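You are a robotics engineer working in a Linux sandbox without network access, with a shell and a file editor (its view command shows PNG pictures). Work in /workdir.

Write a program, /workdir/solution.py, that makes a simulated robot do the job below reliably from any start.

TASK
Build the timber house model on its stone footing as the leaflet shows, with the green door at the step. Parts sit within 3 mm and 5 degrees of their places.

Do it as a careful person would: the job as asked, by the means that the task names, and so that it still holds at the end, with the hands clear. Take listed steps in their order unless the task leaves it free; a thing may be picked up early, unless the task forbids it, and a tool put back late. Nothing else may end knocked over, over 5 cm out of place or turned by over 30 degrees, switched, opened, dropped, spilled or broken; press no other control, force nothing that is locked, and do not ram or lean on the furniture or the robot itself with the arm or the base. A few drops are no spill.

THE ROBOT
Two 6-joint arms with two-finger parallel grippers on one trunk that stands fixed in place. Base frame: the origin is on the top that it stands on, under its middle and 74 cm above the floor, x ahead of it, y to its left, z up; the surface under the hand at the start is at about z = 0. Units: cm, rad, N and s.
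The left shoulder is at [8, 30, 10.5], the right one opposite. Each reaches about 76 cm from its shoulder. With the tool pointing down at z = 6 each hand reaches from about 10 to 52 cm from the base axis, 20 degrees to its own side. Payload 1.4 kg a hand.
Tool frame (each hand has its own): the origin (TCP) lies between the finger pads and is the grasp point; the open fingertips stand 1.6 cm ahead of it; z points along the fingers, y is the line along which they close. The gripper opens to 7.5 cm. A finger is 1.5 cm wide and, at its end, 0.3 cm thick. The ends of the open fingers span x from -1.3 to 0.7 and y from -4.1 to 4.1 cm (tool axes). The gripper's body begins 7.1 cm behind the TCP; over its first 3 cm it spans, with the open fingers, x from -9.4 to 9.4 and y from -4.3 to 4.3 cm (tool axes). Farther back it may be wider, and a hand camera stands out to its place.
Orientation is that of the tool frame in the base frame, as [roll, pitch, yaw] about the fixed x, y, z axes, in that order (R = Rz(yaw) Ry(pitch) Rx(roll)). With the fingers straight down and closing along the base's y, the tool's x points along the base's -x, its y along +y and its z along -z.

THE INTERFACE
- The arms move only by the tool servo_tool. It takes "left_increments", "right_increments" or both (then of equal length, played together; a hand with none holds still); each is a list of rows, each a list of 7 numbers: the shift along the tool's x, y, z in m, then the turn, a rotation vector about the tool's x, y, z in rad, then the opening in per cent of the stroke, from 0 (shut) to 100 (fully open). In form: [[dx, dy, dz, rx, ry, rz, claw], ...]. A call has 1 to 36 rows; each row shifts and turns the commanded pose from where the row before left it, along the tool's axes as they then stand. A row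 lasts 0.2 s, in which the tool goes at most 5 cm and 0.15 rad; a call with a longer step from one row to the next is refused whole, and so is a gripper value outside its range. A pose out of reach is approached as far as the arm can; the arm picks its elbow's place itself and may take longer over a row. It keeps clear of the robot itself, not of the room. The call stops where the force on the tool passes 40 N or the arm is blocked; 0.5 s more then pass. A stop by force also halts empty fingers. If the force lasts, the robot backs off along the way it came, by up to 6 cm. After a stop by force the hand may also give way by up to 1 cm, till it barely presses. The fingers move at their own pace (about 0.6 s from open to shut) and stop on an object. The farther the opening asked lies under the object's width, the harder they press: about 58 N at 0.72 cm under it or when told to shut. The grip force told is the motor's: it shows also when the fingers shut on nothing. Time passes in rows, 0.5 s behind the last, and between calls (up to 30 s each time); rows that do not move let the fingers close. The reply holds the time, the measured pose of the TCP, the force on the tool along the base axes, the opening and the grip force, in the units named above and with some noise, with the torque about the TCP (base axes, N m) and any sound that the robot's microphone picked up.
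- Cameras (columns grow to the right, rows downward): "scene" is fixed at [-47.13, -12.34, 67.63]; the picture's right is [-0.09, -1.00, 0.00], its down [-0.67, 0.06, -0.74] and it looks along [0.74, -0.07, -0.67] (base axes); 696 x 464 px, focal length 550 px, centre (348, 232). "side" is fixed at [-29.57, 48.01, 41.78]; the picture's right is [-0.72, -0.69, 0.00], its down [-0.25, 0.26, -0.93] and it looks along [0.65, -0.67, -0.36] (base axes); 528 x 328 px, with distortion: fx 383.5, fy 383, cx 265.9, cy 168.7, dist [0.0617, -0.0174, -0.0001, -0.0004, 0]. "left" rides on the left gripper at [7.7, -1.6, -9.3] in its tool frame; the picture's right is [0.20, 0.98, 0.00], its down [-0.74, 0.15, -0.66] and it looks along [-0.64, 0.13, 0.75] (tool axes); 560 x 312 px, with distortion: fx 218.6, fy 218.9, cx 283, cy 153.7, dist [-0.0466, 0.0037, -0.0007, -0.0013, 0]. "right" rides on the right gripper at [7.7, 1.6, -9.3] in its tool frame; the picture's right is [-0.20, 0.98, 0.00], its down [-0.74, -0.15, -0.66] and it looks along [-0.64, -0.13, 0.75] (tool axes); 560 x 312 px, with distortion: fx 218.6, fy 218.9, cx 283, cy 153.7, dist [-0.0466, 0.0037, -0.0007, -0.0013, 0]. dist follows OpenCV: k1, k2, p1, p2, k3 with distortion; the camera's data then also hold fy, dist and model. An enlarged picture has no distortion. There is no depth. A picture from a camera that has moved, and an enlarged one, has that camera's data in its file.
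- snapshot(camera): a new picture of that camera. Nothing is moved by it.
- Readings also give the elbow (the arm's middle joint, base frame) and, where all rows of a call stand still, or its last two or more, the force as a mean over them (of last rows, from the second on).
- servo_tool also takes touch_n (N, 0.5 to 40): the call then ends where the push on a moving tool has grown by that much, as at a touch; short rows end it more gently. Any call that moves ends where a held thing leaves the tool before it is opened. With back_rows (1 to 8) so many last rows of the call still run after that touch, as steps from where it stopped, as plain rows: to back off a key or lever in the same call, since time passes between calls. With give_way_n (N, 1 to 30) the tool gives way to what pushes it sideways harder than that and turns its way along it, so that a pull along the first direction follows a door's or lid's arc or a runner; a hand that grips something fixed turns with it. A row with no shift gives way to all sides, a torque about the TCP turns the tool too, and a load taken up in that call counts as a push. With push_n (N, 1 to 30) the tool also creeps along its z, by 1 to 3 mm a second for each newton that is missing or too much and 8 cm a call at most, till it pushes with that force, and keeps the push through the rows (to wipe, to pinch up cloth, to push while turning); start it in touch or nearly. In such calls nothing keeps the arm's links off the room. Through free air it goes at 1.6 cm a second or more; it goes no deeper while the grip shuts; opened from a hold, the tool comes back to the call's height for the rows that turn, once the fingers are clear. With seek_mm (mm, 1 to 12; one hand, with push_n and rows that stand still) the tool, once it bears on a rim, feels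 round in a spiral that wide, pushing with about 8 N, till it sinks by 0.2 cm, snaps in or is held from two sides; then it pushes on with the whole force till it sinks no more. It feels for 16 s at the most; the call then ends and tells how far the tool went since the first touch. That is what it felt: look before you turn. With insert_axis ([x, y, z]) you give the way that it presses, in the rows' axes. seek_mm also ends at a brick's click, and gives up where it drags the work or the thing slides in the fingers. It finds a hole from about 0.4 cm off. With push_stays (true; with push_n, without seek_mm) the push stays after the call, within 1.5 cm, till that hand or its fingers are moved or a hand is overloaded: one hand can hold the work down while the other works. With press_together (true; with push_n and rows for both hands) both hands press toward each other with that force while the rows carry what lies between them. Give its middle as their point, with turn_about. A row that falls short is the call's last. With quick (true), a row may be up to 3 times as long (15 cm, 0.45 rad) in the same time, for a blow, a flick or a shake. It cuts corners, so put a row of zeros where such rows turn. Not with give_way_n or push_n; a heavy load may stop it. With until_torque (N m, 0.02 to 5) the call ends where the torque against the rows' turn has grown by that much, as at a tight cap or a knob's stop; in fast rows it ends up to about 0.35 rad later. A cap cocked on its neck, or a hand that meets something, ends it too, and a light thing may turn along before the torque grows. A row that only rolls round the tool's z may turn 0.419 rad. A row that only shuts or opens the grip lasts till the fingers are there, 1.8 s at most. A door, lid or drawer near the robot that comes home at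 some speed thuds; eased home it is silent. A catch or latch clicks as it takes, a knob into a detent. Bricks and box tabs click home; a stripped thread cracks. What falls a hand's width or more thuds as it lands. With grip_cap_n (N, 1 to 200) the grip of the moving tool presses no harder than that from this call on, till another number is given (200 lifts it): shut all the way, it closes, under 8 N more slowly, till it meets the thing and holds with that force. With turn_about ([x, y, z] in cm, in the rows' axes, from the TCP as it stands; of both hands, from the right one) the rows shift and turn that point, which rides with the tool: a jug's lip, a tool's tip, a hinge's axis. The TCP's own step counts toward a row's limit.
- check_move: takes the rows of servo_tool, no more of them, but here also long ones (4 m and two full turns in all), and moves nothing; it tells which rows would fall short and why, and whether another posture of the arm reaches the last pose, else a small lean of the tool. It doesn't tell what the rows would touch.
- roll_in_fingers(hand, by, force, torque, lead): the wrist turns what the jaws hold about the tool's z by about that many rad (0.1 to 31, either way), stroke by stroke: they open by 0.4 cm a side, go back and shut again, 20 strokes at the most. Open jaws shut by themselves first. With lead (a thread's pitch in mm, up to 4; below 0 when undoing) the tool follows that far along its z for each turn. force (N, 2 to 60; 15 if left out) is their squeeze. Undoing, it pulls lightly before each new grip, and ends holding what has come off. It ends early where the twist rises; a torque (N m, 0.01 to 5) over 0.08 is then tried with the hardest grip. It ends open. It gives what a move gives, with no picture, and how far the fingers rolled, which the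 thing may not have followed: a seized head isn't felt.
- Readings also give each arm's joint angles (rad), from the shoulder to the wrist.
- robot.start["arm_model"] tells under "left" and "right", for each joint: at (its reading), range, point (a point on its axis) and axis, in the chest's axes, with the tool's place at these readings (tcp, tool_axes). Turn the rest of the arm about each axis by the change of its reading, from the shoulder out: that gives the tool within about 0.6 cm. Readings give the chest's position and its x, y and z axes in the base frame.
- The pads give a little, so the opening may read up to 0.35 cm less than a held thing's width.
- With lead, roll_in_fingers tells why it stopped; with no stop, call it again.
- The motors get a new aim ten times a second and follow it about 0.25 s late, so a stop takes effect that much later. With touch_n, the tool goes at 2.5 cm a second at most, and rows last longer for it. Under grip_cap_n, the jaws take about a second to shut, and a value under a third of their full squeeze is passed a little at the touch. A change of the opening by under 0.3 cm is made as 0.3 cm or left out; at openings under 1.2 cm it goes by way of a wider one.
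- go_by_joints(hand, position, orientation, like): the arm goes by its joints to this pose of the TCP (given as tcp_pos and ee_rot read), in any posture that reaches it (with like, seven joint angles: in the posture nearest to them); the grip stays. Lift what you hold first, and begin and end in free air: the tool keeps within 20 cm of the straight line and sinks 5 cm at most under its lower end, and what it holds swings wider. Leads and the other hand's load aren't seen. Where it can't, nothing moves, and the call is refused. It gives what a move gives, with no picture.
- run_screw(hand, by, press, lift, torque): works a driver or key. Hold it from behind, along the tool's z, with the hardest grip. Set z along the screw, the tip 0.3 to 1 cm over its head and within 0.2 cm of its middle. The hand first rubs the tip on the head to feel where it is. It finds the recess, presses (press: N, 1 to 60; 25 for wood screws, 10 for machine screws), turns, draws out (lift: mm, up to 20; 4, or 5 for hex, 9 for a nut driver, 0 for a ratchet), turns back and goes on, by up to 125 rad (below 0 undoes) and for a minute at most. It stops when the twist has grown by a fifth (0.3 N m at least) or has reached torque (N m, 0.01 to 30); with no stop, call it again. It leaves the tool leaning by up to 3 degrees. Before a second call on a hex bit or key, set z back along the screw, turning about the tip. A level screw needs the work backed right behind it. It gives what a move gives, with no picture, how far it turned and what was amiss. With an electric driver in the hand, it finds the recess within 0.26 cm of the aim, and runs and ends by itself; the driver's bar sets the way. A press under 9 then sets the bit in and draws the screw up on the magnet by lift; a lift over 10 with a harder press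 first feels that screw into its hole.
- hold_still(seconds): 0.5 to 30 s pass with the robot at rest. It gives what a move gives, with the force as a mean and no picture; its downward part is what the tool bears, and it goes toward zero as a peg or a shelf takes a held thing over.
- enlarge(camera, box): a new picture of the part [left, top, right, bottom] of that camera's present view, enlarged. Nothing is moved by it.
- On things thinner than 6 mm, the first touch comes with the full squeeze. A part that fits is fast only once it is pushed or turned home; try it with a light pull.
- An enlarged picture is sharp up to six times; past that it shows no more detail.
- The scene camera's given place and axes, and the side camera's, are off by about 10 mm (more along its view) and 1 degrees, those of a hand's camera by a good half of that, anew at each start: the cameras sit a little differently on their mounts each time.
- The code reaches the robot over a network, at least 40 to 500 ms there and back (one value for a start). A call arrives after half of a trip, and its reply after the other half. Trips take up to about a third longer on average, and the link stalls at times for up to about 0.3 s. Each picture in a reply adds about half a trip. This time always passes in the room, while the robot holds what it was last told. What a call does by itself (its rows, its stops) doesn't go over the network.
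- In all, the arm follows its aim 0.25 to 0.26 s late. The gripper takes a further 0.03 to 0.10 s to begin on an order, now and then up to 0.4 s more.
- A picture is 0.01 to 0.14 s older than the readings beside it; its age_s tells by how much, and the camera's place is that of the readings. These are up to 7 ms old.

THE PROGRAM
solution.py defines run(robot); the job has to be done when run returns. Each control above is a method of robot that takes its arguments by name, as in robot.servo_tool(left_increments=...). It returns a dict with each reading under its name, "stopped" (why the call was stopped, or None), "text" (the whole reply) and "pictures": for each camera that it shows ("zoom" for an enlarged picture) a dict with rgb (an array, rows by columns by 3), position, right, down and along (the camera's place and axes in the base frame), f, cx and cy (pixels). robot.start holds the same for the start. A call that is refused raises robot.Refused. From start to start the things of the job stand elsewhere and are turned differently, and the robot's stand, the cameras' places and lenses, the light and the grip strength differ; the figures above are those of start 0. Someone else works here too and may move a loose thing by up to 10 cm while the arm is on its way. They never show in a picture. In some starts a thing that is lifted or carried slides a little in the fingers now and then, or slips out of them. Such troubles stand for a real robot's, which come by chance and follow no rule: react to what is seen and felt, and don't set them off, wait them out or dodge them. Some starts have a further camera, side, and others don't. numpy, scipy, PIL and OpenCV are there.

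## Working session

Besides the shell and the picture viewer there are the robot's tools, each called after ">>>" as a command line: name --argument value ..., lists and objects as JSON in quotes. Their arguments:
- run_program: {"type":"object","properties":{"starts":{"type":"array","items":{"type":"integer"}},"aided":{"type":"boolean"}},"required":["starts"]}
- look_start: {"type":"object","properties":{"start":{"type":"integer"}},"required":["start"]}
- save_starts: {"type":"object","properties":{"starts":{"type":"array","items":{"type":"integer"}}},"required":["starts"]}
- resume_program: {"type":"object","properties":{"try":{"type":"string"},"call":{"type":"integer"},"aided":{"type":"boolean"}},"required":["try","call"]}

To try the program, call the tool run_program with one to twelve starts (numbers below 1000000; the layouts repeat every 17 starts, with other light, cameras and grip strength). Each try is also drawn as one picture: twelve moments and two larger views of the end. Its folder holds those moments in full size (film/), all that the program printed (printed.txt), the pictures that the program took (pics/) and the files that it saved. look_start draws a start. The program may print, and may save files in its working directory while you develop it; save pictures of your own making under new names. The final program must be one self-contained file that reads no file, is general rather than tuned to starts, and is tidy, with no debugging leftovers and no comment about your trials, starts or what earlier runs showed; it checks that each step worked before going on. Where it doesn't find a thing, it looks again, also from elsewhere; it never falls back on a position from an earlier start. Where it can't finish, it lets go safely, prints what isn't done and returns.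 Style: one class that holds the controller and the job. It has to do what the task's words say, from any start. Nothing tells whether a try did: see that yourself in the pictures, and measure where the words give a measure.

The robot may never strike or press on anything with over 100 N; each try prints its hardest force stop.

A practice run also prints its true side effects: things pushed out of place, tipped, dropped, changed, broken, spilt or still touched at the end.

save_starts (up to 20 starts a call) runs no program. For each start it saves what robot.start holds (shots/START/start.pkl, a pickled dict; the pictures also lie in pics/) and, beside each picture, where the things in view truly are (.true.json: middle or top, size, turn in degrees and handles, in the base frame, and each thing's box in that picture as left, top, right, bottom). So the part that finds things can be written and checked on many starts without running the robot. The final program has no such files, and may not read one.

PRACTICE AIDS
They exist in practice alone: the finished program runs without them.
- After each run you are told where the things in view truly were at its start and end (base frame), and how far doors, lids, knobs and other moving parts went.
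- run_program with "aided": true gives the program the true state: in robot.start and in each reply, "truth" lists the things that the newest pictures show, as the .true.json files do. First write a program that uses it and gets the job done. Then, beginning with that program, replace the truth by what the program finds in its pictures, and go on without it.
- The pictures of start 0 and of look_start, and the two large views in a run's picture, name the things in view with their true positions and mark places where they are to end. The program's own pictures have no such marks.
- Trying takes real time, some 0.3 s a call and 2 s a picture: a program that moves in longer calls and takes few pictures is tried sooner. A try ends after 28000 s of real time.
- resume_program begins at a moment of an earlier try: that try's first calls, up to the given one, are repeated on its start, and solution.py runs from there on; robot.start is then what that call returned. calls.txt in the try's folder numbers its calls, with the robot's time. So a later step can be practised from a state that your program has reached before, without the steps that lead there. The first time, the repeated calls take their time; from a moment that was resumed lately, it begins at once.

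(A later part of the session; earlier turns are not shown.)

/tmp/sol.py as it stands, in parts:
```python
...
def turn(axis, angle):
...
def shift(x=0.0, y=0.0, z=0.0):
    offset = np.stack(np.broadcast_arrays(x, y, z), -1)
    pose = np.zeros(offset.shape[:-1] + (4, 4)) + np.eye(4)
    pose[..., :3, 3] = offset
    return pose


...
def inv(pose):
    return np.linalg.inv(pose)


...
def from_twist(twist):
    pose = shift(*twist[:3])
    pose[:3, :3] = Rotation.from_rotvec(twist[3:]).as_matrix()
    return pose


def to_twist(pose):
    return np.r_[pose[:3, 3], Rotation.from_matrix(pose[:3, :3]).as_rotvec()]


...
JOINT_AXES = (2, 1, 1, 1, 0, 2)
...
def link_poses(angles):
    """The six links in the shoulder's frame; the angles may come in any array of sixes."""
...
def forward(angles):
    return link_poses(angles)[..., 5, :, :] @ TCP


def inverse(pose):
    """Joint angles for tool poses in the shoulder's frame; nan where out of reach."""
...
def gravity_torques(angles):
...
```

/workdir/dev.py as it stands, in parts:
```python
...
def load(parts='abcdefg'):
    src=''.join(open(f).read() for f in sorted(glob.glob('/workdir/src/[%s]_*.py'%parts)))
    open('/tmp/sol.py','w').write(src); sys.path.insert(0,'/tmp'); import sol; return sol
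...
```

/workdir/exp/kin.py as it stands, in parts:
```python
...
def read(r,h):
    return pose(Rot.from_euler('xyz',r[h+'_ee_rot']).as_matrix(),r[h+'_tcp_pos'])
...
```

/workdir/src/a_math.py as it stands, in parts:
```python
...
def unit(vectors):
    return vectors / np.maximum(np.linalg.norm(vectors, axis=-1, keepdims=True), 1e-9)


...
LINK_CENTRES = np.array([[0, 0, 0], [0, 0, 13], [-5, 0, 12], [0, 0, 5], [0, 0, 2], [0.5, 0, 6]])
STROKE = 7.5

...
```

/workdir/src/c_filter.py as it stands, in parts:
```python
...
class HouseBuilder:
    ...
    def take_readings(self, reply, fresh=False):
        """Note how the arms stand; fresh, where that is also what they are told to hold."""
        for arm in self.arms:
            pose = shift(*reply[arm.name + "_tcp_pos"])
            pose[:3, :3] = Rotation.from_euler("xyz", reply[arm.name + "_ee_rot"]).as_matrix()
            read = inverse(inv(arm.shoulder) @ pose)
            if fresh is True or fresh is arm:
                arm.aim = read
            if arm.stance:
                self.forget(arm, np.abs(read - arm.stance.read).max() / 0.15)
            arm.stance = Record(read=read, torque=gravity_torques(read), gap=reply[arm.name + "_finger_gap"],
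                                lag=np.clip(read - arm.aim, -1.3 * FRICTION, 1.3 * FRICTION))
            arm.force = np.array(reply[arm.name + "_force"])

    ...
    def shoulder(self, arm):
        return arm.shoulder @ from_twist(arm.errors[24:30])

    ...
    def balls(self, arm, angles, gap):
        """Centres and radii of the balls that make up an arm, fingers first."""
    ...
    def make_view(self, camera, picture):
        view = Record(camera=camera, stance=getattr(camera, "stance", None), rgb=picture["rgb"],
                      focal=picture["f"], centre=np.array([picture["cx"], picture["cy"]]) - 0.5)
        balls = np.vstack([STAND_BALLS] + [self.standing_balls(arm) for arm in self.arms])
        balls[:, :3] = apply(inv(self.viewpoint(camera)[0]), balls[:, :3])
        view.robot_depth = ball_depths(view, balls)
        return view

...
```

```bash
cd /workdir && cat > /tmp/t.py <<'E'
import sys; sys.path.insert(0,'/workdir')
from dev import *
np.set_printoptions(precision=1)
L=pickle.load(open(f'runs/012_start21/log.pkl','rb'))
for h in('left','right'):
    for tag in('same','still','fast','slow','dither'):
        R=[r for r in L if r[:2]==(h,tag)]; lag=np.array([r[5]-r[6] for r in R])*1e3; e=np.array([(forward(r[6])-forward(r[5]))[:3,3]*10 for r in R])
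        print(h,tag,'lag',lag.mean(0),lag.std(0),'mm',e.std(0).round(2).tolist())
    R=[r for r in L if r[:2]==(h,'ramp')]; print(np.abs(np.array([r[6]-R[0][6] for r in R]).T*1e3).round().astype(int))
E
python3 /tmp/t.py
```

```text
left same lag [  3.3  -9.6  12.1 -14.2   4.9   5.3] [2.3 3.7 5.2 4.2 2.9 2.8] mm [0.77, 0.44, 0.71]
left still lag [  5.6 -12.5  16.3 -20.1   8.5   9.3] [0.2 0.1 0.4 0.2 0.1 0.2] mm [0.0, 0.05, 0.06]
left fast lag [  3.6  -9.   11.5 -12.8   4.3   5.9] [2.1 2.6 3.3 3.1 2.  2. ] mm [0.45, 0.51, 0.52]
left slow lag [ -6.6 -26.5  32.2 -18.8  -0.9  -4.3] [ 5.2 10.7 11.8  4.3  3.3  4.2] mm [2.24, 0.69, 0.68]
left dither lag [-19.4 -35.1  42.2 -14.9 -12.8 -18.4] [3.  1.7 1.4 2.4 2.4 3.4] mm [0.74, 0.5, 0.29]
[[ 0  1  0  1  1  1  1  6  7  7  7  6  6  6  7  7  9  9 10 18 18 16 18 18 18 20 26 26 27 27]
 [ 0  1  1  0  0  1  1  8  8  8  9  8  8 12 12 12 25 25 25 24 24 24 24 24 24 25 30 33 34 34]
 [ 0  1  0  1  1  0  4  8  8 10 12 11 11 15 16 16 30 30 30 28 28 29 28 29 29 30 36 39 40 40]
 [ 0  0  0  1  0  0  3  8  8 10 12 11 11 11 11 11 20 20 20 19 19 19 19 19 19 24 30 32 33 33]
 [ 0  1  1  2  1  1  0  9 10 10 10  8  8  8  8  8 13 12 14 19 20 20 20 19 19 22 27 29 29 29]
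 [ 0  1  2  3  2  2  1  8  9  9  9  8  8  8  8  8  9  7  8 19 20 20 20 20 20 21 27 28 28 28]]
right same lag [  4.3 -17.1   6.5  -4.9   4.6   6.8] [1.8 3.  4.  5.  3.1 3.1] mm [0.47, 0.69, 0.86]
right still lag [  5.6 -20.9   9.   -7.7   8.7  10.1] [0.1 0.2 0.5 0.4 0.2 0.4] mm [0.04, 0.05, 0.07]
right fast lag [  4.4 -23.2  15.6  -9.1   5.5   8.7] [1.1 4.3 7.1 4.1 2.4 1.3] mm [0.65, 0.54, 0.57]
right slow lag [  3.6 -12.6   6.6  -5.4   2.2   5. ] [1.7 5.  5.4 3.  3.1 3.4] mm [0.52, 0.77, 0.87]
right dither lag [-0.2  2.2  2.  -3.1 -3.1 -2. ] [1.  4.9 4.6 4.2 1.8 1.6] mm [0.78, 0.42, 1.6]
[[ 0  2  2  7  9  9  9  9  9 11 12 12 15 18 18 18 18 18 19 22 22 25 29 30 30 30 30 30 35 35]
 [ 0  1  1 13 15 16 15 15 15 16 18 16 19 22 22 22 22 22 22 25 25 25 34 34 34 34 34 34 40 38]
 [ 0  0  0 16 16 21 20 20 19 22 24 22 27 29 29 30 30 30 30 34 33 33 43 43 43 43 43 42 50 49]
 [ 0  1  1 12 12 13 13 13 12 13 15 14 18 24 24 24 24 24 24 27 27 26 34 33 33 33 33 33 43 43]
 [ 0  1  1  9 11 11 11 11 11 11 12 12 14 20 20 20 20 20 20 22 22 23 31 31 31 31 31 32 38 36]
 [ 0  3  3  9 12 13 13 13 13 15 15 16 18 23 23 23 23 23 24 26 26 29 34 35 35 35 35 35 35 41]]
```

```bash
cd /workdir && cat > /tmp/t.py <<'E'
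import sys; sys.path.insert(0,'/workdir')
from dev import *
np.set_printoptions(precision=0)
L=pickle.load(open(f'runs/012_start21/log.pkl','rb'))
for h,tags in(('left',('same','fast','slow','dither')),('right',('same','slow'))):
    for tag in tags:
        R=[r for r in L if r[:2]==(h,tag)]; lag=np.array([r[5]-r[6] for r in R])*1e3; print(h,tag,'|'.join(' '.join('%d'%round(x) for x in l) for l in lag.T))
L=pickle.load(open(f'runs/011_start18/log.pkl','rb'))
for j in (0,2,4):
    R=[r for r in L if r[:3]==('right','D',j)]; print(j,'|'.join(' '.join('%d'%round(x) for x in l) for l in np.array([r[6]-R[0][6] for r in R]).T*1e3))
E
python3 /tmp/t.py; sed -n '28,32p' runs/012_start21/calls.txt | cut -c1-400; cat runs/012_start21/printed.txt
```

```text
left same 2 2 4 -2 6 2 2 5 6 6|-12 -16 -12 -8 -9 -3 -8 -8 -5 -13|20 21 11 8 12 7 8 12 5 17|-18 -20 -9 -8 -17 -14 -10 -13 -12 -20|6 5 3 -1 8 2 3 6 9 9|3 7 5 0 9 5 2 6 6 10
left fast 3 3 4 4 0 8 4 2 3 7|-10 -4 -11 -9 -10 -9 -13 -10 -5 -10|11 5 13 11 18 11 12 12 8 14|-10 -8 -16 -13 -20 -14 -11 -13 -10 -14|6 4 5 3 2 9 5 3 4 3|4 6 9 8 4 8 5 7 2 7
left slow 1 -1 -6 -2 -11 -5 -5 -15 -12 -11|-11 -13 -18 -18 -27 -30 -29 -34 -40 -44|13 18 25 24 33 35 35 40 47 52|-11 -12 -21 -17 -21 -20 -16 -21 -23 -25|5 0 -2 2 -5 2 0 -6 -1 -3|1 -1 -3 -2 -7 0 -6 -13 -8 -5
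left dither -18 -23 -15 -23 -20 -20 -24 -18 -16 -16|-33 -32 -35 -37 -33 -34 -37 -36 -36 -36|41 41 45 44 41 42 43 43 42 42|-19 -12 -19 -14 -16 -13 -12 -14 -13 -15|-13 -15 -12 -17 -12 -12 -15 -13 -8 -10|-18 -25 -16 -22 -17 -19 -20 -18 -16 -12
right same 5 5 5 4 5 1 5 6 0 6|-19 -12 -14 -17 -17 -15 -21 -18 -15 -22|14 4 3 2 8 5 11 3 4 11|-16 -5 1 0 -4 -2 -8 -3 -2 -10|3 3 5 4 8 2 4 9 0 9|6 7 7 5 12 5 6 11 1 10
right slow 5 6 2 3 2 4 2 7 4 1|-20 -11 -21 -14 -12 -13 -11 -12 -4 -6|13 3 15 6 9 8 9 6 -5 2|-8 -4 -10 -4 -4 -8 -5 -8 1 -4|7 2 4 4 0 0 1 6 2 -4|12 6 7 2 7 4 4 5 6 -2
0 0 2 5 6 6 5 5 3 1 -2 -4 -10 -15 -18 -24 -27|0 0 2 1 2 -1 -1 0 1 0 1 1 0 -1 -1 -1|0 0 -2 -2 -3 0 1 0 -2 -2 -3 -3 -3 0 -1 0|0 0 2 2 3 0 0 0 1 1 2 2 2 1 1 -1|0 1 6 5 5 5 6 5 6 5 10 8 7 10 8 9|0 1 1 2 2 1 2 0 -1 0 1 -1 -1 2 -1 2
2 0 0 1 1 1 0 0 0 1 0 0 -1 -1 -1 -1 0|0 -2 -3 -3 -3 -2 -4 -4 -4 -4 -7 -6 -7 -6 -7 -6|0 0 2 2 2 1 2 2 1 -11 -8 -9 -9 -22 -22 -33|0 0 -1 -1 -1 1 -2 -2 -1 -2 -6 -4 -6 -1 -2 0|0 1 1 0 0 -1 -1 -1 -1 -1 0 -1 -1 -2 0 -1|0 0 0 -2 -1 -1 -1 -1 -1 -2 -1 -1 -1 -3 -1 -2
4 0 3 3 3 3 4 3 3 2 3 2 3 2 3 2 2|0 -2 -2 -2 -2 -2 -3 -3 -2 -2 -1 -2 0 0 -1 -2|0 3 3 3 3 3 4 4 2 1 0 1 -1 -1 -1 1|0 -3 -3 -3 -3 -2 -4 -4 -2 -2 -1 -2 0 0 0 -2|0 6 6 6 6 7 5 5 2 0 -8 -8 -15 -15 -20 -22|0 0 0 0 0 1 0 0 1 3 0 -1 -1 -2 -2 1
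28 53.4 s servo_tool
29 57.6 s servo_tool
30 61.9 s servo_tool
31 66.2 s servo_tool
32 70.4 s servo_tool
```

```bash
cd /workdir && cat > /tmp/t.py <<'E'
import sys; sys.path.insert(0,'/workdir')
from dev import *
np.set_printoptions(precision=1)
for pan in(-.5,.6):
    T=turn(2,pan)@shift(27 if pan<0 else 42,0,9)@turn(1,np.pi-.45)@turn(2,.4); q0=inverse(T); way=np.sign(inverse(shift(0,0,-1)@T)-q0+1e-6)
    A=np.array([q0]+[q0-way*u for u in(.04,.04,*np.linspace(.03,0,16))]); P=forward(A); rows=np.array([np.r_[t[:3]/100,t[3:]] for t in map(to_twist,inv(P[:-1])@P[1:])])
    print(way,rows[5].round(6).tolist())
    for d1,d2 in((4,4),(4,3),(3,3),(5,3),(4,9),(5,5)):
        C=P[0]
        for r in rows: C=C@from_twist(np.r_[r[:3].round(d1)*100,r[3:].round(d2)])
        print(d1,d2,(q0-inverse(C))*1e3)
L=pickle.load(open(f'runs/012_start21/log.pkl','rb'))
for h in('left','right'):
  for tag in('same','fast','slow','dither'):
    R=[r for r in L if r[:2]==(h,tag)]; lag=np.array([r[5]-r[6] for r in R])*1e3; print(h,tag,np.polyfit(range(10),lag,1)[0], np.polyfit(range(10),[to_twist(inv(forward(r[5]))@forward(r[6]))*[10,10,10,1e3,1e3,1e3] for r in R],1)[0])
E
python3 /tmp/t.py
```

```text
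[ 1. -1.  1. -1.  1.  1.] [0.000138, 0.000262, 9e-06, 0.000545, -0.002162, 6.7e-05]
4 4 [-1.7 -2.6  3.2 -0.3 -0.9 -1.6]
4 3 [-2.1 -4.9  5.7 -2.9 -1.2  0.2]
3 3 [18.3 -4.6  5.  -3.1  7.6 18.6]
5 3 [-0.5 -1.9  2.  -2.2 -0.5  1.7]
4 9 [-1.6 -2.8  3.4 -0.6 -0.7 -1.4]
5 5 [ 0.   0.2 -0.2  0.1  0.   0. ]
[ 1. -1.  1. -1.  1.  1.] [0.000102, 0.000603, -0.000249, 0.000481, -0.002197, 9.1e-05]
4 4 [ 0.1 -0.1  1.3 -1.4  0.   0.2]
4 3 [ 2.8 -0.8  2.1 -2.1  7.9  4.5]
3 3 [-11.  -18.3  16.7   1.1   1.9  -8. ]
5 3 [ 2.7 -1.2  1.6 -1.1  7.9  4.4]
4 9 [ 0.1  0.2  0.9 -1.1  0.   0.1]
5 5 [ 0.  -0.2  0.3 -0.1  0.   0. ]
left same [ 0.4  0.6 -0.8  0.1  0.5  0.4] [ 0.2 -0.1  0.  -0.2  0.2  0. ]
left fast [ 0.2 -0.1  0.3 -0.1 -0.2 -0.1] [-0.1 -0.1 -0.   0.3 -0.1  0.3]
left slow [-1.4 -3.7  4.  -1.2 -0.7 -1. ] [-0.6  0.5  0.1  0.4  0.8 -0.3]
left dither [ 0.3 -0.4  0.   0.4  0.4  0.7] [-0.1 -0.   0.1 -0.3  0.1 -0.4]
right same [-0.2 -0.5 -0.   0.2  0.3  0.1] [ 0.   0.1  0.2 -0.2  0.4 -0.2]
right fast [ 0.  -1.   1.7 -1.   0.2 -0.3] [-0.1  0.1 -0.  -0.1  0.4  0.3]
right slow [-0.1  1.4 -1.2  0.5 -0.6 -0.8] [ 0.1 -0.  -0.3  0.3 -0.8  0.7]
right dither [ 0.2 -0.5 -0.1 -0.1 -0.1  0.1] [ 0.  -0.1  0.2  0.4  0.6  0.1]
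```

```bash
cd /workdir && cat > /tmp/t.py <<'E'
import sys; sys.path.insert(0,'/workdir')
from dev import *
for run in ['005_start5','005_start7','005_start10']:
  L=pickle.load(open(f'runs/{run}/log.pkl','rb'))
  for h,s in(('left',1),('right',-1)):
    A=[];B=[];G=[]
    for e in L:
        if e['cam']!=h: continue
        r=e['read']; P=shift(*r[h+'_tcp_pos']); P[:3,:3]=Rotation.from_euler('xyz',r[h+'_ee_rot']).as_matrix(); Sh=shift(6,30*s,10.5)
        q=inverse(inv(Sh)@P); qc=inverse(inv(Sh)@e['cmd'][h]); lk=Sh@link_poses(q); ax=lk[range(6),:3,JOINT_AXES]
        tau=np.cross(ax,(P[:3,3]-lk[:,:3,3])/100)@r[h+'_force']+ax@r[h+'_wrist_torque']; A.append(q-qc); B.append(tau); G.append(gravity_torques(q))
    A,B,G=map(np.array,(A,B,G))
    print(run,h,'K',np.array([np.polyfit(A[:,j],B[:,j],1)[0] for j in range(6)]),'corr',np.array([np.corrcoef(A[:,j],B[:,j])[0,1] for j in range(6)]),'lag sd',A.std(0)*1e3)
E
python3 /tmp/t.py
```

```text
005_start5 left K [  4.66 -14.44  44.    -4.72  -1.02   2.21] corr [ 0.11 -0.54  0.71 -0.08 -0.06  0.29] lag sd [4.43 6.99 8.48 5.76 6.86 8.  ]
005_start5 right K [  2.58  -5.87  43.73 -20.42  -0.74   0.02] corr [ 0.05 -0.23  0.65 -0.25 -0.08  0.  ] lag sd [ 3.89 10.16  8.6   5.36  7.08  6.25]
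005_start7 left K [15.22 -7.9  29.04  1.22 -9.6   3.34] corr [ 0.37 -0.36  0.54  0.02 -0.47  0.45] lag sd [4.29 6.41 7.41 5.27 5.41 7.33]
005_start7 right K [ 13.14 -13.85  57.45 -21.97   5.4   12.02] corr [ 0.22 -0.41  0.76 -0.32  0.4   0.7 ] lag sd [3.72 9.35 7.96 5.93 5.97 4.22]
005_start10 left K [ 10.78  -7.76  39.01 -17.27  -2.81   1.05] corr [ 0.42 -0.35  0.68 -0.34 -0.2   0.15] lag sd [5.7  8.23 8.29 5.93 6.31 6.93]
005_start10 right K [ 18.02 -12.09  31.16  -5.97   1.02   4.64] corr [ 0.28 -0.4   0.44 -0.11  0.05  0.53] lag sd [ 4.3  10.14  9.56  8.59  5.21  7.39]
```

```bash
cd /workdir && python3 - <<'E'
s=open('src/c_filter.py').read()
s=s.replace('''            if fresh is True or fresh is arm:
                arm.aim = read
''','''            if fresh is True or fresh is arm:
                arm.aim, arm.command = read, forward(read)
''')
open('src/c_filter.py','w').write(s)
E
cat > src/d_move.py <<'E'

    # ------------------------------------------------------------ moving

    def play(self, arm, aims, **options):
        """Send the arm through these joint aims, a row each. Returns why it was stopped, if it was."""
        poses = forward(np.array(aims))
        for start in range(0, len(poses), 36):
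            rows = []
            for pose in poses[start:start + 36]:
                step = (to_twist(inv(arm.command) @ pose) / ROW_UNITS).round(4)
                arm.command = arm.command @ from_twist(step * ROW_UNITS)
                rows.append([*step.tolist(), float(arm.claw)])
            arm.aim = inverse(arm.command)
            reply = self.robot.servo_tool(**{arm.name + "_increments": rows}, **options)
            self.take_readings(reply, fresh=arm if reply["stopped"] else False)
            if reply["stopped"]:
                return reply["stopped"]
        return None

    def paced(self, arm, corners, pace=1.0):
        """Aims along straight joint moves through the corners, easing in and out."""
        corners = [arm.aim, *corners]
        path = np.vstack([np.linspace(a, b, 24, endpoint=False) for a, b in zip(corners, corners[1:])] + corners[-1:])
        poses = forward(path)
        steps = inv(poses[:-1]) @ poses[1:]
        effort = np.maximum(np.linalg.norm(steps[:, :3, 3], axis=1) / 3.6,
                            Rotation.from_matrix(steps[:, :3, :3]).magnitude() / 0.12)
        effort = np.r_[0, np.cumsum(effort / pace + 1e-9)]
        speeds = np.r_[0.25, 0.6, np.ones(int(effort[-1])), 0.6, 0.25]
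        marks = np.cumsum(speeds) / speeds.sum() * effort[-1]
        return np.column_stack([np.interp(marks, effort, joint) for joint in path.T])

    def solve(self, arm, poses):
        return inverse(inv(self.shoulder(arm)) @ poses)

    def readings_for(self, arm, angles):
        zero, sag, _, rest = arm.errors[:24].reshape(4, 6)
        return angles - zero - sag * gravity_torques(angles) - rest

    def set_gap(self, arm, gap, **options):
        arm.claw = float(np.clip(100 * gap / STROKE, 0, 100))
        self.play(arm, [arm.aim] * 2, **options)

    def enlarge(self, camera, area):
        reply = self.robot.enlarge(camera=camera.name, box=[int(round(side)) for side in area])
        return self.make_view(camera, reply["pictures"]["zoom"])
E
sed -i 's/^STROKE = 7.5$/STROKE = 7.5\nROW_UNITS = np.array([100, 100, 100, 1, 1, 1])/' src/a_math.py
cat > /tmp/t.py <<'E'
import sys; sys.path.insert(0,'/workdir')
from dev import *
st=pickle.load(open('shots/5/start.pkl','rb')); b=HouseBuilder(Record(start=st)); arm=b.arms[1]
for q in ([0,-.35,1.4,1.45,0,1.57],[0,-.35,1.4,1.45,.25,1.57],[0,-.35,1.4,1.45,-.25,-1.57],[0,-.45,1.55,1.45,.25,1.57],[0,-.2,1.2,1.45,.25,1.57],[0,-.15,1.7,1.46,0,0]):
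    q=np.array(q); T=arm.shoulder@forward(q); C=T@arm.mount; c,r=b.balls(arm,q,.8)
    print(q,'tcp',T[:3,3]-[6,-30,0],'cam',C[:3,3]-[6,-30,0],'look',C[:3,2],'top',unit(C[:3,:3]@[0,-.7,1]),'x',(c[:,0]-r).min()-6,(c[:,0]+r).max()-6)
E
python3 /tmp/t.py
```

```text
[ 0.   -0.35  1.4   1.45  0.    1.57] tcp [25.59  4.4  33.45] cam [21.3  12.1  41.85] look [ 0.34 -0.64 -0.68] top [ 0.58 -0.1  -0.81] x -12.052502116823915 27.225631370833433
[ 0.   -0.35  1.4   1.45  0.25  1.57] tcp [25.93  0.15 32.99] cam [22.95  9.91 39.64] look [ 0.24 -0.81 -0.54] top [ 0.54 -0.35 -0.76] x -12.052502116823915 27.602382233508493
[ 0.   -0.35  1.4   1.45 -0.25 -1.57] tcp [25.93 -0.15 32.99] cam [20.39 -9.91 37.72] look [ 0.45  0.81 -0.38] top [ 0.58  0.35 -0.74] x -12.052502116823915 27.602382233508493
[ 0.   -0.45  1.55  1.45  0.25  1.57] tcp [23.34  0.15 30.32] cam [20.7   9.91 37.1 ] look [ 0.21 -0.81 -0.55] top [ 0.51 -0.35 -0.79] x -14.483090100536478 24.979997914548058
[ 0.   -0.2   1.2   1.45  0.25  1.57] tcp [29.81  0.15 35.72] cam [26.51  9.91 42.21] look [ 0.26 -0.81 -0.53] top [ 0.58 -0.35 -0.74] x -8.244870332989617 31.51594103339275
[ 0.   -0.15  1.7   1.46  0.    0.  ] tcp [21.21  0.   18.72] cam [12.36  1.6  26.93] look [ 0.74 -0.13 -0.66] top [ 0.23 -0.02 -0.97] x -6.945166697303019 32.55251505017316
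```

```bash
cd /workdir && ls && wc -l src/*.py && cat src/a_math.py
```

```text
dev.py
exp
mont.py
pics
runs
shots
solution.py
src
start0
v
  346 src/a_math.py
  134 src/b_pic.py
  243 src/c_filter.py
   46 src/d_move.py
  769 total
"""Build the timber house model with two arms and their cameras.

The parts are known solids. A Kalman filter fits their edges to the pictures and so
estimates both where they are and how far the arms' readings are off. Each part is
looked at, picked with a grasp that also suits its place, lined up by eye, lowered
and checked. Units: cm, rad, N.
"""
import itertools
from types import SimpleNamespace as Record

import cv2
import numpy as np
from scipy.linalg import block_diag
from scipy.ndimage import gaussian_filter1d, maximum_filter, maximum_filter1d
from scipy.sparse.csgraph import dijkstra
from scipy.spatial import ConvexHull
from scipy.spatial.distance import cdist
from scipy.spatial.transform import Rotation

DEG = np.pi / 180


# ---------------------------------------------------------------- rigid motions

def turn(axis, angle):
    angle = np.asarray(angle, float)
    pose = np.zeros(angle.shape + (4, 4)) + np.eye(4)
    i, j = (axis + 1) % 3, (axis + 2) % 3
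    pose[..., i, i] = pose[..., j, j] = np.cos(angle)
    pose[..., j, i], pose[..., i, j] = np.sin(angle), -np.sin(angle)
    return pose


def shift(x=0.0, y=0.0, z=0.0):
    offset = np.stack(np.broadcast_arrays(x, y, z), -1)
    pose = np.zeros(offset.shape[:-1] + (4, 4)) + np.eye(4)
    pose[..., :3, 3] = offset
    return pose


def frame(axes, origin=(0, 0, 0)):
    """The pose whose x, y and z axes lie nearest to the three given ones."""
    left, _, right = np.linalg.svd(np.transpose(axes))
    pose = shift(*origin)
    pose[:3, :3] = left @ right
    return pose


def inv(pose):
    return np.linalg.inv(pose)


def apply(pose, points):
    return points @ np.swapaxes(pose[..., :3, :3], -1, -2) + pose[..., None, :3, 3]


def from_twist(twist):
    pose = shift(*twist[:3])
    pose[:3, :3] = Rotation.from_rotvec(twist[3:]).as_matrix()
    return pose


def to_twist(pose):
    return np.r_[pose[:3, 3], Rotation.from_matrix(pose[:3, :3]).as_rotvec()]


def adjoint(pose):
    """Takes a small twist in the pose's own axes to the base frame."""
    rotation = pose[:3, :3]
    lever = np.cross(pose[:3, 3], rotation.T).T
    return np.block([[rotation, lever], [np.zeros((3, 3)), rotation]])


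def unit(vectors):
    return vectors / np.maximum(np.linalg.norm(vectors, axis=-1, keepdims=True), 1e-9)


# ---------------------------------------------------------------- the robot

JOINT_AXES = (2, 1, 1, 1, 0, 2)
JOINT_OFFSETS = shift(np.array([0, 2, 0, -6, 0, 0]), 0, np.array([0, 0, 26.4, 24.5, 7.4, 0]))
TCP = shift(4.4, 0, 16.62)
LOWER = np.array([-2.583, -1.536, 0.035, -1.536, -1.536, -2.059])
UPPER = np.array([2.583, 2.059, 3.054, 1.536, 1.536, 2.059])
FRICTION = np.array([0.006, 0.010, 0.012, 0.005, 0.010, 0.010])  # how far a joint trails its aim
LINK_MASSES = np.array([0, 1.47, 0.98, 0.47, 0.4, 0.7])
LINK_CENTRES = np.array([[0, 0, 0], [0, 0, 13], [-5, 0, 12], [0, 0, 5], [0, 0, 2], [0.5, 0, 6]])
STROKE = 7.5
ROW_UNITS = np.array([100, 100, 100, 1, 1, 1])

# What the filter learns of an arm, six numbers each: (expected value, spread).
ARM_ERRORS = (
    ([0, -0.015, 0, 0, 0, 0], [0.03, 0.03, 0.03, 0.045, 0.045, 0.045]),         # joint zeros
    ([0, 0.0012, 0.0004, 0.005, 0.009, 0], [1e-4, 1e-3, 1e-3, 5e-3, 8e-3, 1e-4]),  # sag per N m
    ([0.45, 0.07, 0.05, 0.1, 0.08, 0.14], [0.15, 0.06, 0.06, 0.1, 0.08, 0.1]),  # play per lag
    ([0] * 6, [0.001, 0.001, 0.0012, 0.0015, 0.0015, 0.0015]),                  # the rest
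    ([0] * 6, [1.0, 1.0, 0.25, 0.009, 0.009, 0.002]),                           # shoulder's place
    ([0] * 6, [0.45, 0.45, 0.9, 0.01, 0.01, 0.01]),                             # camera's mount
)

# The robot's bulk as balls (x, y, z, radius), link by link.
LINK_BALLS = (
    [(0, 0, -6, 4.6), (2, 0, 0, 4.8)],
    [(0, 0, z, 3.8) for z in (5, 9, 13, 17, 21)] + [(0, 0, 26.4, 5)],
    [(-4, 0, 3, 4.8), (-6, 0, 24.5, 4.5)] + [(-6, 0, z, 3.7) for z in (7, 11, 15, 19)],
    [(-3.5, 0, 2, 3.8), (-5, 0, 7.4, 4.2)],
    [(0, 0, 0, 4)],
)
HAND_BALLS = ([(x, y, -7.5, 1.7) for x in (-8.4, -5.8, -3.2, -0.6) for y in (-3.4, -1.1, 1.1, 3.4)]
              + [(-4.4, 0, z, 3.4) for z in (-11, -14)] + [(-8.4, 0, -9.8, 1.8)]
              + [(x, 0, -11.8, 1.3) for x in (0, 2, 4, 6)])
FINGER_ROWS = ((1.3, -0.9, 0.3), (0.7, -1.5, 0.36), (0, -2.2, 0.46), (-0.8, -3, 0.6),  # z, far x, radius
               (-1.8, -4, 0.8), (-3, -5.4, 1), (-4.5, -8, 1.3), (-6, -9.6, 1.5))
FINGER_BALLS = np.array([(x, r, z, r) for z, far, r in FINGER_ROWS
                         for x in np.linspace(0.7 - r, far + r, 2 + int((0.7 - far - 2 * r) / (1.3 * r)))])
STAND_BALLS = np.array([(0, 0, 2, 5), (0, 0, 8, 4), (-13, 0, 65, 7.5)]  # the mast and the arms' feet
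                       + [(max(-0.38 * (z - 8), -15), 0, z, 2.7) for z in range(12, 61, 3)]
                       + [(x, y0 + y, -0.8, 2.3) for x in (4, 8) for y0 in (-30, 30) for y in (-8.5, -6, 6, 8.5)])


def link_poses(angles):
    """The six links in the shoulder's frame; the angles may come in any array of sixes."""
    poses, pose = [], np.eye(4)
    for k, axis in enumerate(JOINT_AXES):
        pose = pose @ JOINT_OFFSETS[k] @ turn(axis, angles[..., k])
        poses.append(pose)
    return np.stack(poses, -3)


def forward(angles):
    return link_poses(angles)[..., 5, :, :] @ TCP


def inverse(pose):
    """Joint angles for tool poses in the shoulder's frame; nan where out of reach."""
    upper, fore, bend = 26.4, np.hypot(24.5, 6), np.arctan2(6, 24.5)
    wrist = (pose @ inv(TCP))[..., :3, 3]
    pan = np.arctan2(wrist[..., 1], wrist[..., 0])
    rest = turn(2, -pan) @ pose
    pitch = np.arctan2(rest[..., 0, 2], rest[..., 2, 2]) % (2 * np.pi)
    out = np.hypot(wrist[..., 0], wrist[..., 1]) - 2 - 7.4 * np.sin(pitch)
    up = wrist[..., 2] - 7.4 * np.cos(pitch)
    cosine = (out ** 2 + up ** 2 - upper ** 2 - fore ** 2) / (2 * upper * fore)
    elbow = np.arccos(np.where(np.abs(cosine) < 1, cosine, np.nan))
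    lean = np.arctan2(out, up) - np.arctan2(fore * np.sin(elbow), upper + fore * cosine)
    return np.stack([pan, lean, elbow + bend, pitch - lean - elbow - bend,
                     -np.arcsin(np.clip(rest[..., 1, 2], -1, 1)),
                     np.arctan2(rest[..., 1, 0], rest[..., 1, 1])], -1)


def joint_room(angles):
    """How far the angles are from joint limits and from a straight or locked arm."""
    room = np.minimum(angles - LOWER, UPPER - angles) - [0, 0, 0.45, 0, 0.2, 0]
    wrist = link_poses(angles)[..., 4, :2, 3]
    off_axis = (wrist[..., 0] * np.cos(angles[..., 0]) + wrist[..., 1] * np.sin(angles[..., 0]) - 9) / 20
    return np.nan_to_num(np.minimum(room.min(-1), off_axis), nan=-1)


def gravity_torques(angles):
    poses = link_poses(angles)
    centres = apply(poses, LINK_CENTRES[:, None])[..., 0, :]
    torques = []
    for k, axis in enumerate(JOINT_AXES):
        lever = LINK_MASSES[k:] @ (centres[..., k:, :] - poses[..., k, None, :3, 3])
        torques.append((np.cross(lever, [0, 0, -0.0981]) * poses[..., k, :3, axis]).sum(-1))
    return np.stack(torques, -1)


# ---------------------------------------------------------------- the parts

CREAM, BLACK, PINE, BROWN, RED, WHITE, GREEN, GREY = range(8)
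PAINTS = (  # hue, least and most brightness, tolerance
    ((1, 0.92, 0.785), 18, 250, 0.035), ((1, 0.97, 0.97), 0, 48, 0.12),
    ((1, 0.77, 0.48), 18, 255, 0.06), ((1, 0.58, 0.32), 6, 190, 0.06),
    ((1, 0.25, 0.22), 6, 190, 0.13), ((1, 0.99, 0.97), 75, 255, 0.035),
    ((0.35, 1, 0.5), 12, 160, 0.15), ((1, 1, 1), 28, 255, 0.04))


def box(x0, x1, y0, y1, z0, z1):
    return np.array(list(itertools.product((x0, x1), (y0, y1), (z0, z1))), float)


def block(half_x, half_y, z0, z1, x=0.0):
    return box(x - half_x, x + half_x, -half_y, half_y, z0, z1)


def prism(axis, start, end, outline):
    return np.array([np.insert(np.array(p, float), axis, t) for p in outline for t in (start, end)])


def rod(x, *rings):
    return np.array([(x + r * np.cos(a), r * np.sin(a), z) for z, r in rings
                     for a in np.arange(12) * np.pi / 6])


def footing_solids():
    solids = [(block(4.97, 8, 1.3, 2.5), CREAM)]
    for side in (-1, 1):
        span = (0, 6 * side - 1.03, 6 * side + 1.03)
        solids.append((box(7.03 * side, 10 * side, -8, 8, 1.3, 2.5), CREAM))
        solids.append((prism(*span, [(s * y, z) for s in (-1, 1)
                                     for y, z in ((2.96, 1.3), (2.96, 2.36), (2.85, 2.5))]), CREAM))
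        solids += [(prism(*span, [(8 * s, 1.3), (8 * s, 2.5), (5.15 * s, 2.5), (5.04 * s, 2.36),
                                  (5.04 * s, 1.3)]), CREAM) for s in (-1, 1)]
    return solids + [(block(10, 8, 0, 1.3), BLACK), (box(-1.78, 1.78, -7.38, -5.82, 2.5, 2.97), PINE)]


def post_solids():
    lip = [(-1, 0), (-0.355, 0), (-0.355, 7.65), (-0.5, 7.8), (-1, 7.8)]
    corner = np.vstack([box(0.355, 1, 0.355, 1, 0, 7.65), box(0.5, 1, 0.5, 1, 7.8, 7.8)[::2]])
    return [(box(-1, 0.5, -1, 0.5, 0, 7.8), BROWN), (prism(0, 0.5, 1, lip), BROWN),
            (prism(1, 0.5, 1, lip), BROWN), (corner, BROWN),
            (rod(0, (7.8, 0.355), (9.45, 0.355), (9.8, 0.2)), PINE)]


def wall_solids(half_length, half_window, *windows):
    return [(block(half_length, 0.3, 0, 6.5), RED)] + [
        (block(half_window, 0.305, 2.74, 5.11, x), GREY) for x in windows]


def gable_solids():
    return [(block(1, 5.8, 0, 1.2), BROWN), (block(0.4, 0.65, 1.2, 3.45), RED)] + [
        (prism(0, -0.4, 0.4, [(0.65 * s, 1.2), (5.8 * s, 1.2), (0.8 * s, 4.7), (0.65 * s, 4.55)]), RED)
        for s in (-1, 1)]


def roof_solids():
    return [(block(8.6, 0.9, 5, 6.4), BLACK)] + [
        (prism(0, -8.6, 8.6, [(6.88 * s, 0), (7.2 * s, 0.47), (0.9 * s, 5.03), (0.6 * s, 4.53)]), BLACK)
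        for s in (-1, 1)]


def rack_solids():
    cuts = [-10.1] + [y + 0.38 * s for y in SLOTS for s in (-1, 1)] + [10.1]
    return [(block(3.9, 10.1, 0, 0.6), PINE)] + [
        (box(-3.9, 3.9, a, b, 0.6, 2.18), PINE) for a, b in zip(cuts[::2], cuts[1::2])]


SLOTS = (-8.25, -2.75, 2.75, 8.25)
SOLIDS = {  # each thing as convex solids with their paints; the origin is the middle of its foot
    "footing": footing_solids(),
    "post": post_solids(),
    "end wall": wall_solids(3.425, 1.115, 0),
    "window wall": wall_solids(5.425, 1.0, -2.33, 2.33),
    "door wall": wall_solids(5.425, 1.12, -3.2, 3.2) + [(block(1.41, 0.305, 0.01, 5.36), GREY),
                                                        (block(1.1, 0.31, 0.02, 5.05), GREEN)],
    "plate": [(block(7.6, 0.985, 0, 1), PINE)] + [(rod(x, (-0.005, 0.41), (1.005, 0.41)), BLACK)
                                                  for x in (-6, 6)],
    "gable": gable_solids(),
    "ridge beam": [(block(7.8, 0.6, 0.62, 2), PINE), (block(5.55, 0.6, 0, 0.62), PINE),
                   (block(0.4, 0.4, 2, 5.2), PINE)],
    "roof": roof_solids(),
    "chimney": [(block(1.1, 1.1, 0, 3), WHITE), (block(0.46, 0.46, -0.005, 3.005), BLACK)],
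    "rack": rack_solids(),
    "full rack": rack_solids() + [(box(-3.425, 3.425, y - 0.3, y + 0.3, 0.6, 7.1), RED) for y in SLOTS],
    "leaflet": [(prism(0, -21, 21, [(-9.65, 0), (-9.35, 0), (5.95, 26.5), (5.65, 26.5)]), WHITE),
                (block(21, 9.65, 0, 0.3), WHITE),
                (prism(0, -13, 13, [(-9.2, 0.3), (9.65, 0.3), (1, 18)]), WHITE)],
}


def depths(shape, points):
    """For each point and solid: how far outside of it the point lies (at least)."""
    return np.maximum.reduceat(points @ shape.planes[:, :3].T + shape.planes[:, 3], shape.first, axis=-1)


def make_shape(kind):
    """The faces of a thing, and points along its edges."""
    planes, paints, points, ways, lengths = [], [], [], [], []
    for corners, paint in SOLIDS[kind]:
        faces = np.unique(ConvexHull(corners).equations.round(6), axis=0)
        planes.append(faces)
        paints += [paint] * len(faces)
        on_face = np.abs(corners @ faces[:, :3].T + faces[:, 3]) < 1e-4
        for i, j in itertools.combinations(range(len(corners)), 2):
            if (on_face[i] & on_face[j]).sum() >= 2:
                edge = corners[j] - corners[i]
                count = int(np.clip(round(np.linalg.norm(edge) / 0.25), 1, 60))
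                points += list(corners[i] + np.outer(np.arange(count) + 0.5, edge / count))
                ways += [unit(edge)] * count
                lengths += [np.linalg.norm(edge)] * count
    corners = np.vstack([c for c, _ in SOLIDS[kind]])
    sizes = [len(p) for p in planes]
    shape = Record(planes=np.vstack(planes), first=np.cumsum([0] + sizes[:-1]), paints=np.array(paints),
                   solid=np.repeat(np.arange(len(sizes)), sizes), corners=corners,
                   low=corners.min(0), high=corners.max(0))
    shape.middle, shape.radius = (shape.low + shape.high) / 2, np.linalg.norm(shape.high - shape.low) / 2

    # Keep only edges that show: not those buried, or where two solids of one paint lie flush.
    points, ways, lengths = np.array(points), np.array(ways), np.array(lengths)
    across = unit(np.cross(ways, [0.31, 0.52, 0.79]))
    around = np.arange(24)[:, None, None] * np.pi / 12
    depth = depths(shape, points + 0.003 * (across * np.cos(around) + np.cross(ways, across) * np.sin(around)))
    inside, paint = depth.min(-1) < 0, shape.paints[shape.first][depth.argmin(-1)]
    mixed = np.where(inside, paint, -1).max(0) > np.where(inside, paint, 99).min(0)
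    shows = np.flatnonzero((inside.sum(0) < 24) & ((inside.sum(0) != 12) | mixed))
    shows = shows[np.sort(np.unique((points[shows] * 20).round(), axis=0, return_index=True)[1])]
    shape.points, shape.ways, shape.lengths = points[shows], ways[shows], lengths[shows]
    shape.steps = shape.lengths / np.clip((shape.lengths / 0.25).round(), 1, 60)
    shape.skin = shape.points[np.unique((shape.points / 1.2).round(), axis=0, return_index=True)[1]]
    if kind == "footing":  # the sockets' walls lie in deep shade
        upright = np.abs(shape.planes[:, 2]) < 0.1
        shape.paints[upright & (np.abs(shape.planes[:, 3]) < 7.5) & (shape.paints == CREAM)] = BLACK
    return shape


SHAPES = {kind: make_shape(kind) for kind in SOLIDS}


def cast(scene, rays):
    """Where rays from the origin first meet the scene, a list of (shape, pose)."""
    hit = Record(depth=np.full(len(rays), 1e3), paint=np.full(len(rays), -1), normal=np.zeros((len(rays), 3)))
    headings = unit(rays)
    for shape, pose in scene:
        middle = pose[:3, :3] @ shape.middle + pose[:3, 3]
        near = np.flatnonzero(middle @ middle - (headings @ middle) ** 2 < shape.radius ** 2)
        if not len(near):
            continue
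        normals = shape.planes[:, :3] @ pose[:3, :3].T
        slope = rays[near] @ normals.T + 1e-12
        reach = (normals @ pose[:3, 3] - shape.planes[:, 3]) / slope
        entering = np.where(slope < 0, reach, -1e9)
        enter = np.maximum.reduceat(entering, shape.first, axis=1)
        leave = np.minimum.reduceat(np.where(slope > 0, reach, 1e9), shape.first, axis=1)
        enter[(enter > leave) | (enter < 0)] = 1e9
        nearer = enter.min(1) < hit.depth[near]
        near, enter = near[nearer], enter[nearer]
        face = np.where(shape.solid == enter.argmin(1)[:, None], entering[nearer], -1e9).argmax(1)
        hit.depth[near], hit.paint[near], hit.normal[near] = enter.min(1), shape.paints[face], normals[face]
    return hit


def distance(scene, points, limit=12.0):
    """How far the points are from the scene at least, up to the limit."""
    flat = points.reshape(-1, 3)
    least = np.full(len(flat), limit)
    for shape, pose in scene:
        middle = pose[:3, :3] @ shape.middle + pose[:3, 3]
        near = np.flatnonzero(((flat - middle) ** 2).sum(1) < (shape.radius + limit) ** 2)
        local = apply(inv(pose), flat[near])
        rough = np.linalg.norm(np.maximum(np.abs(local - shape.middle) - shape.high + shape.middle, 0), axis=1)
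        close = rough < least[near]
        fine = depths(shape, local[close]).min(-1)
        near = near[close]
        least[near] = np.minimum(least[near], np.where(fine > 0, np.maximum(fine, rough[close]), fine))
    return least.reshape(points.shape[:-1])
```

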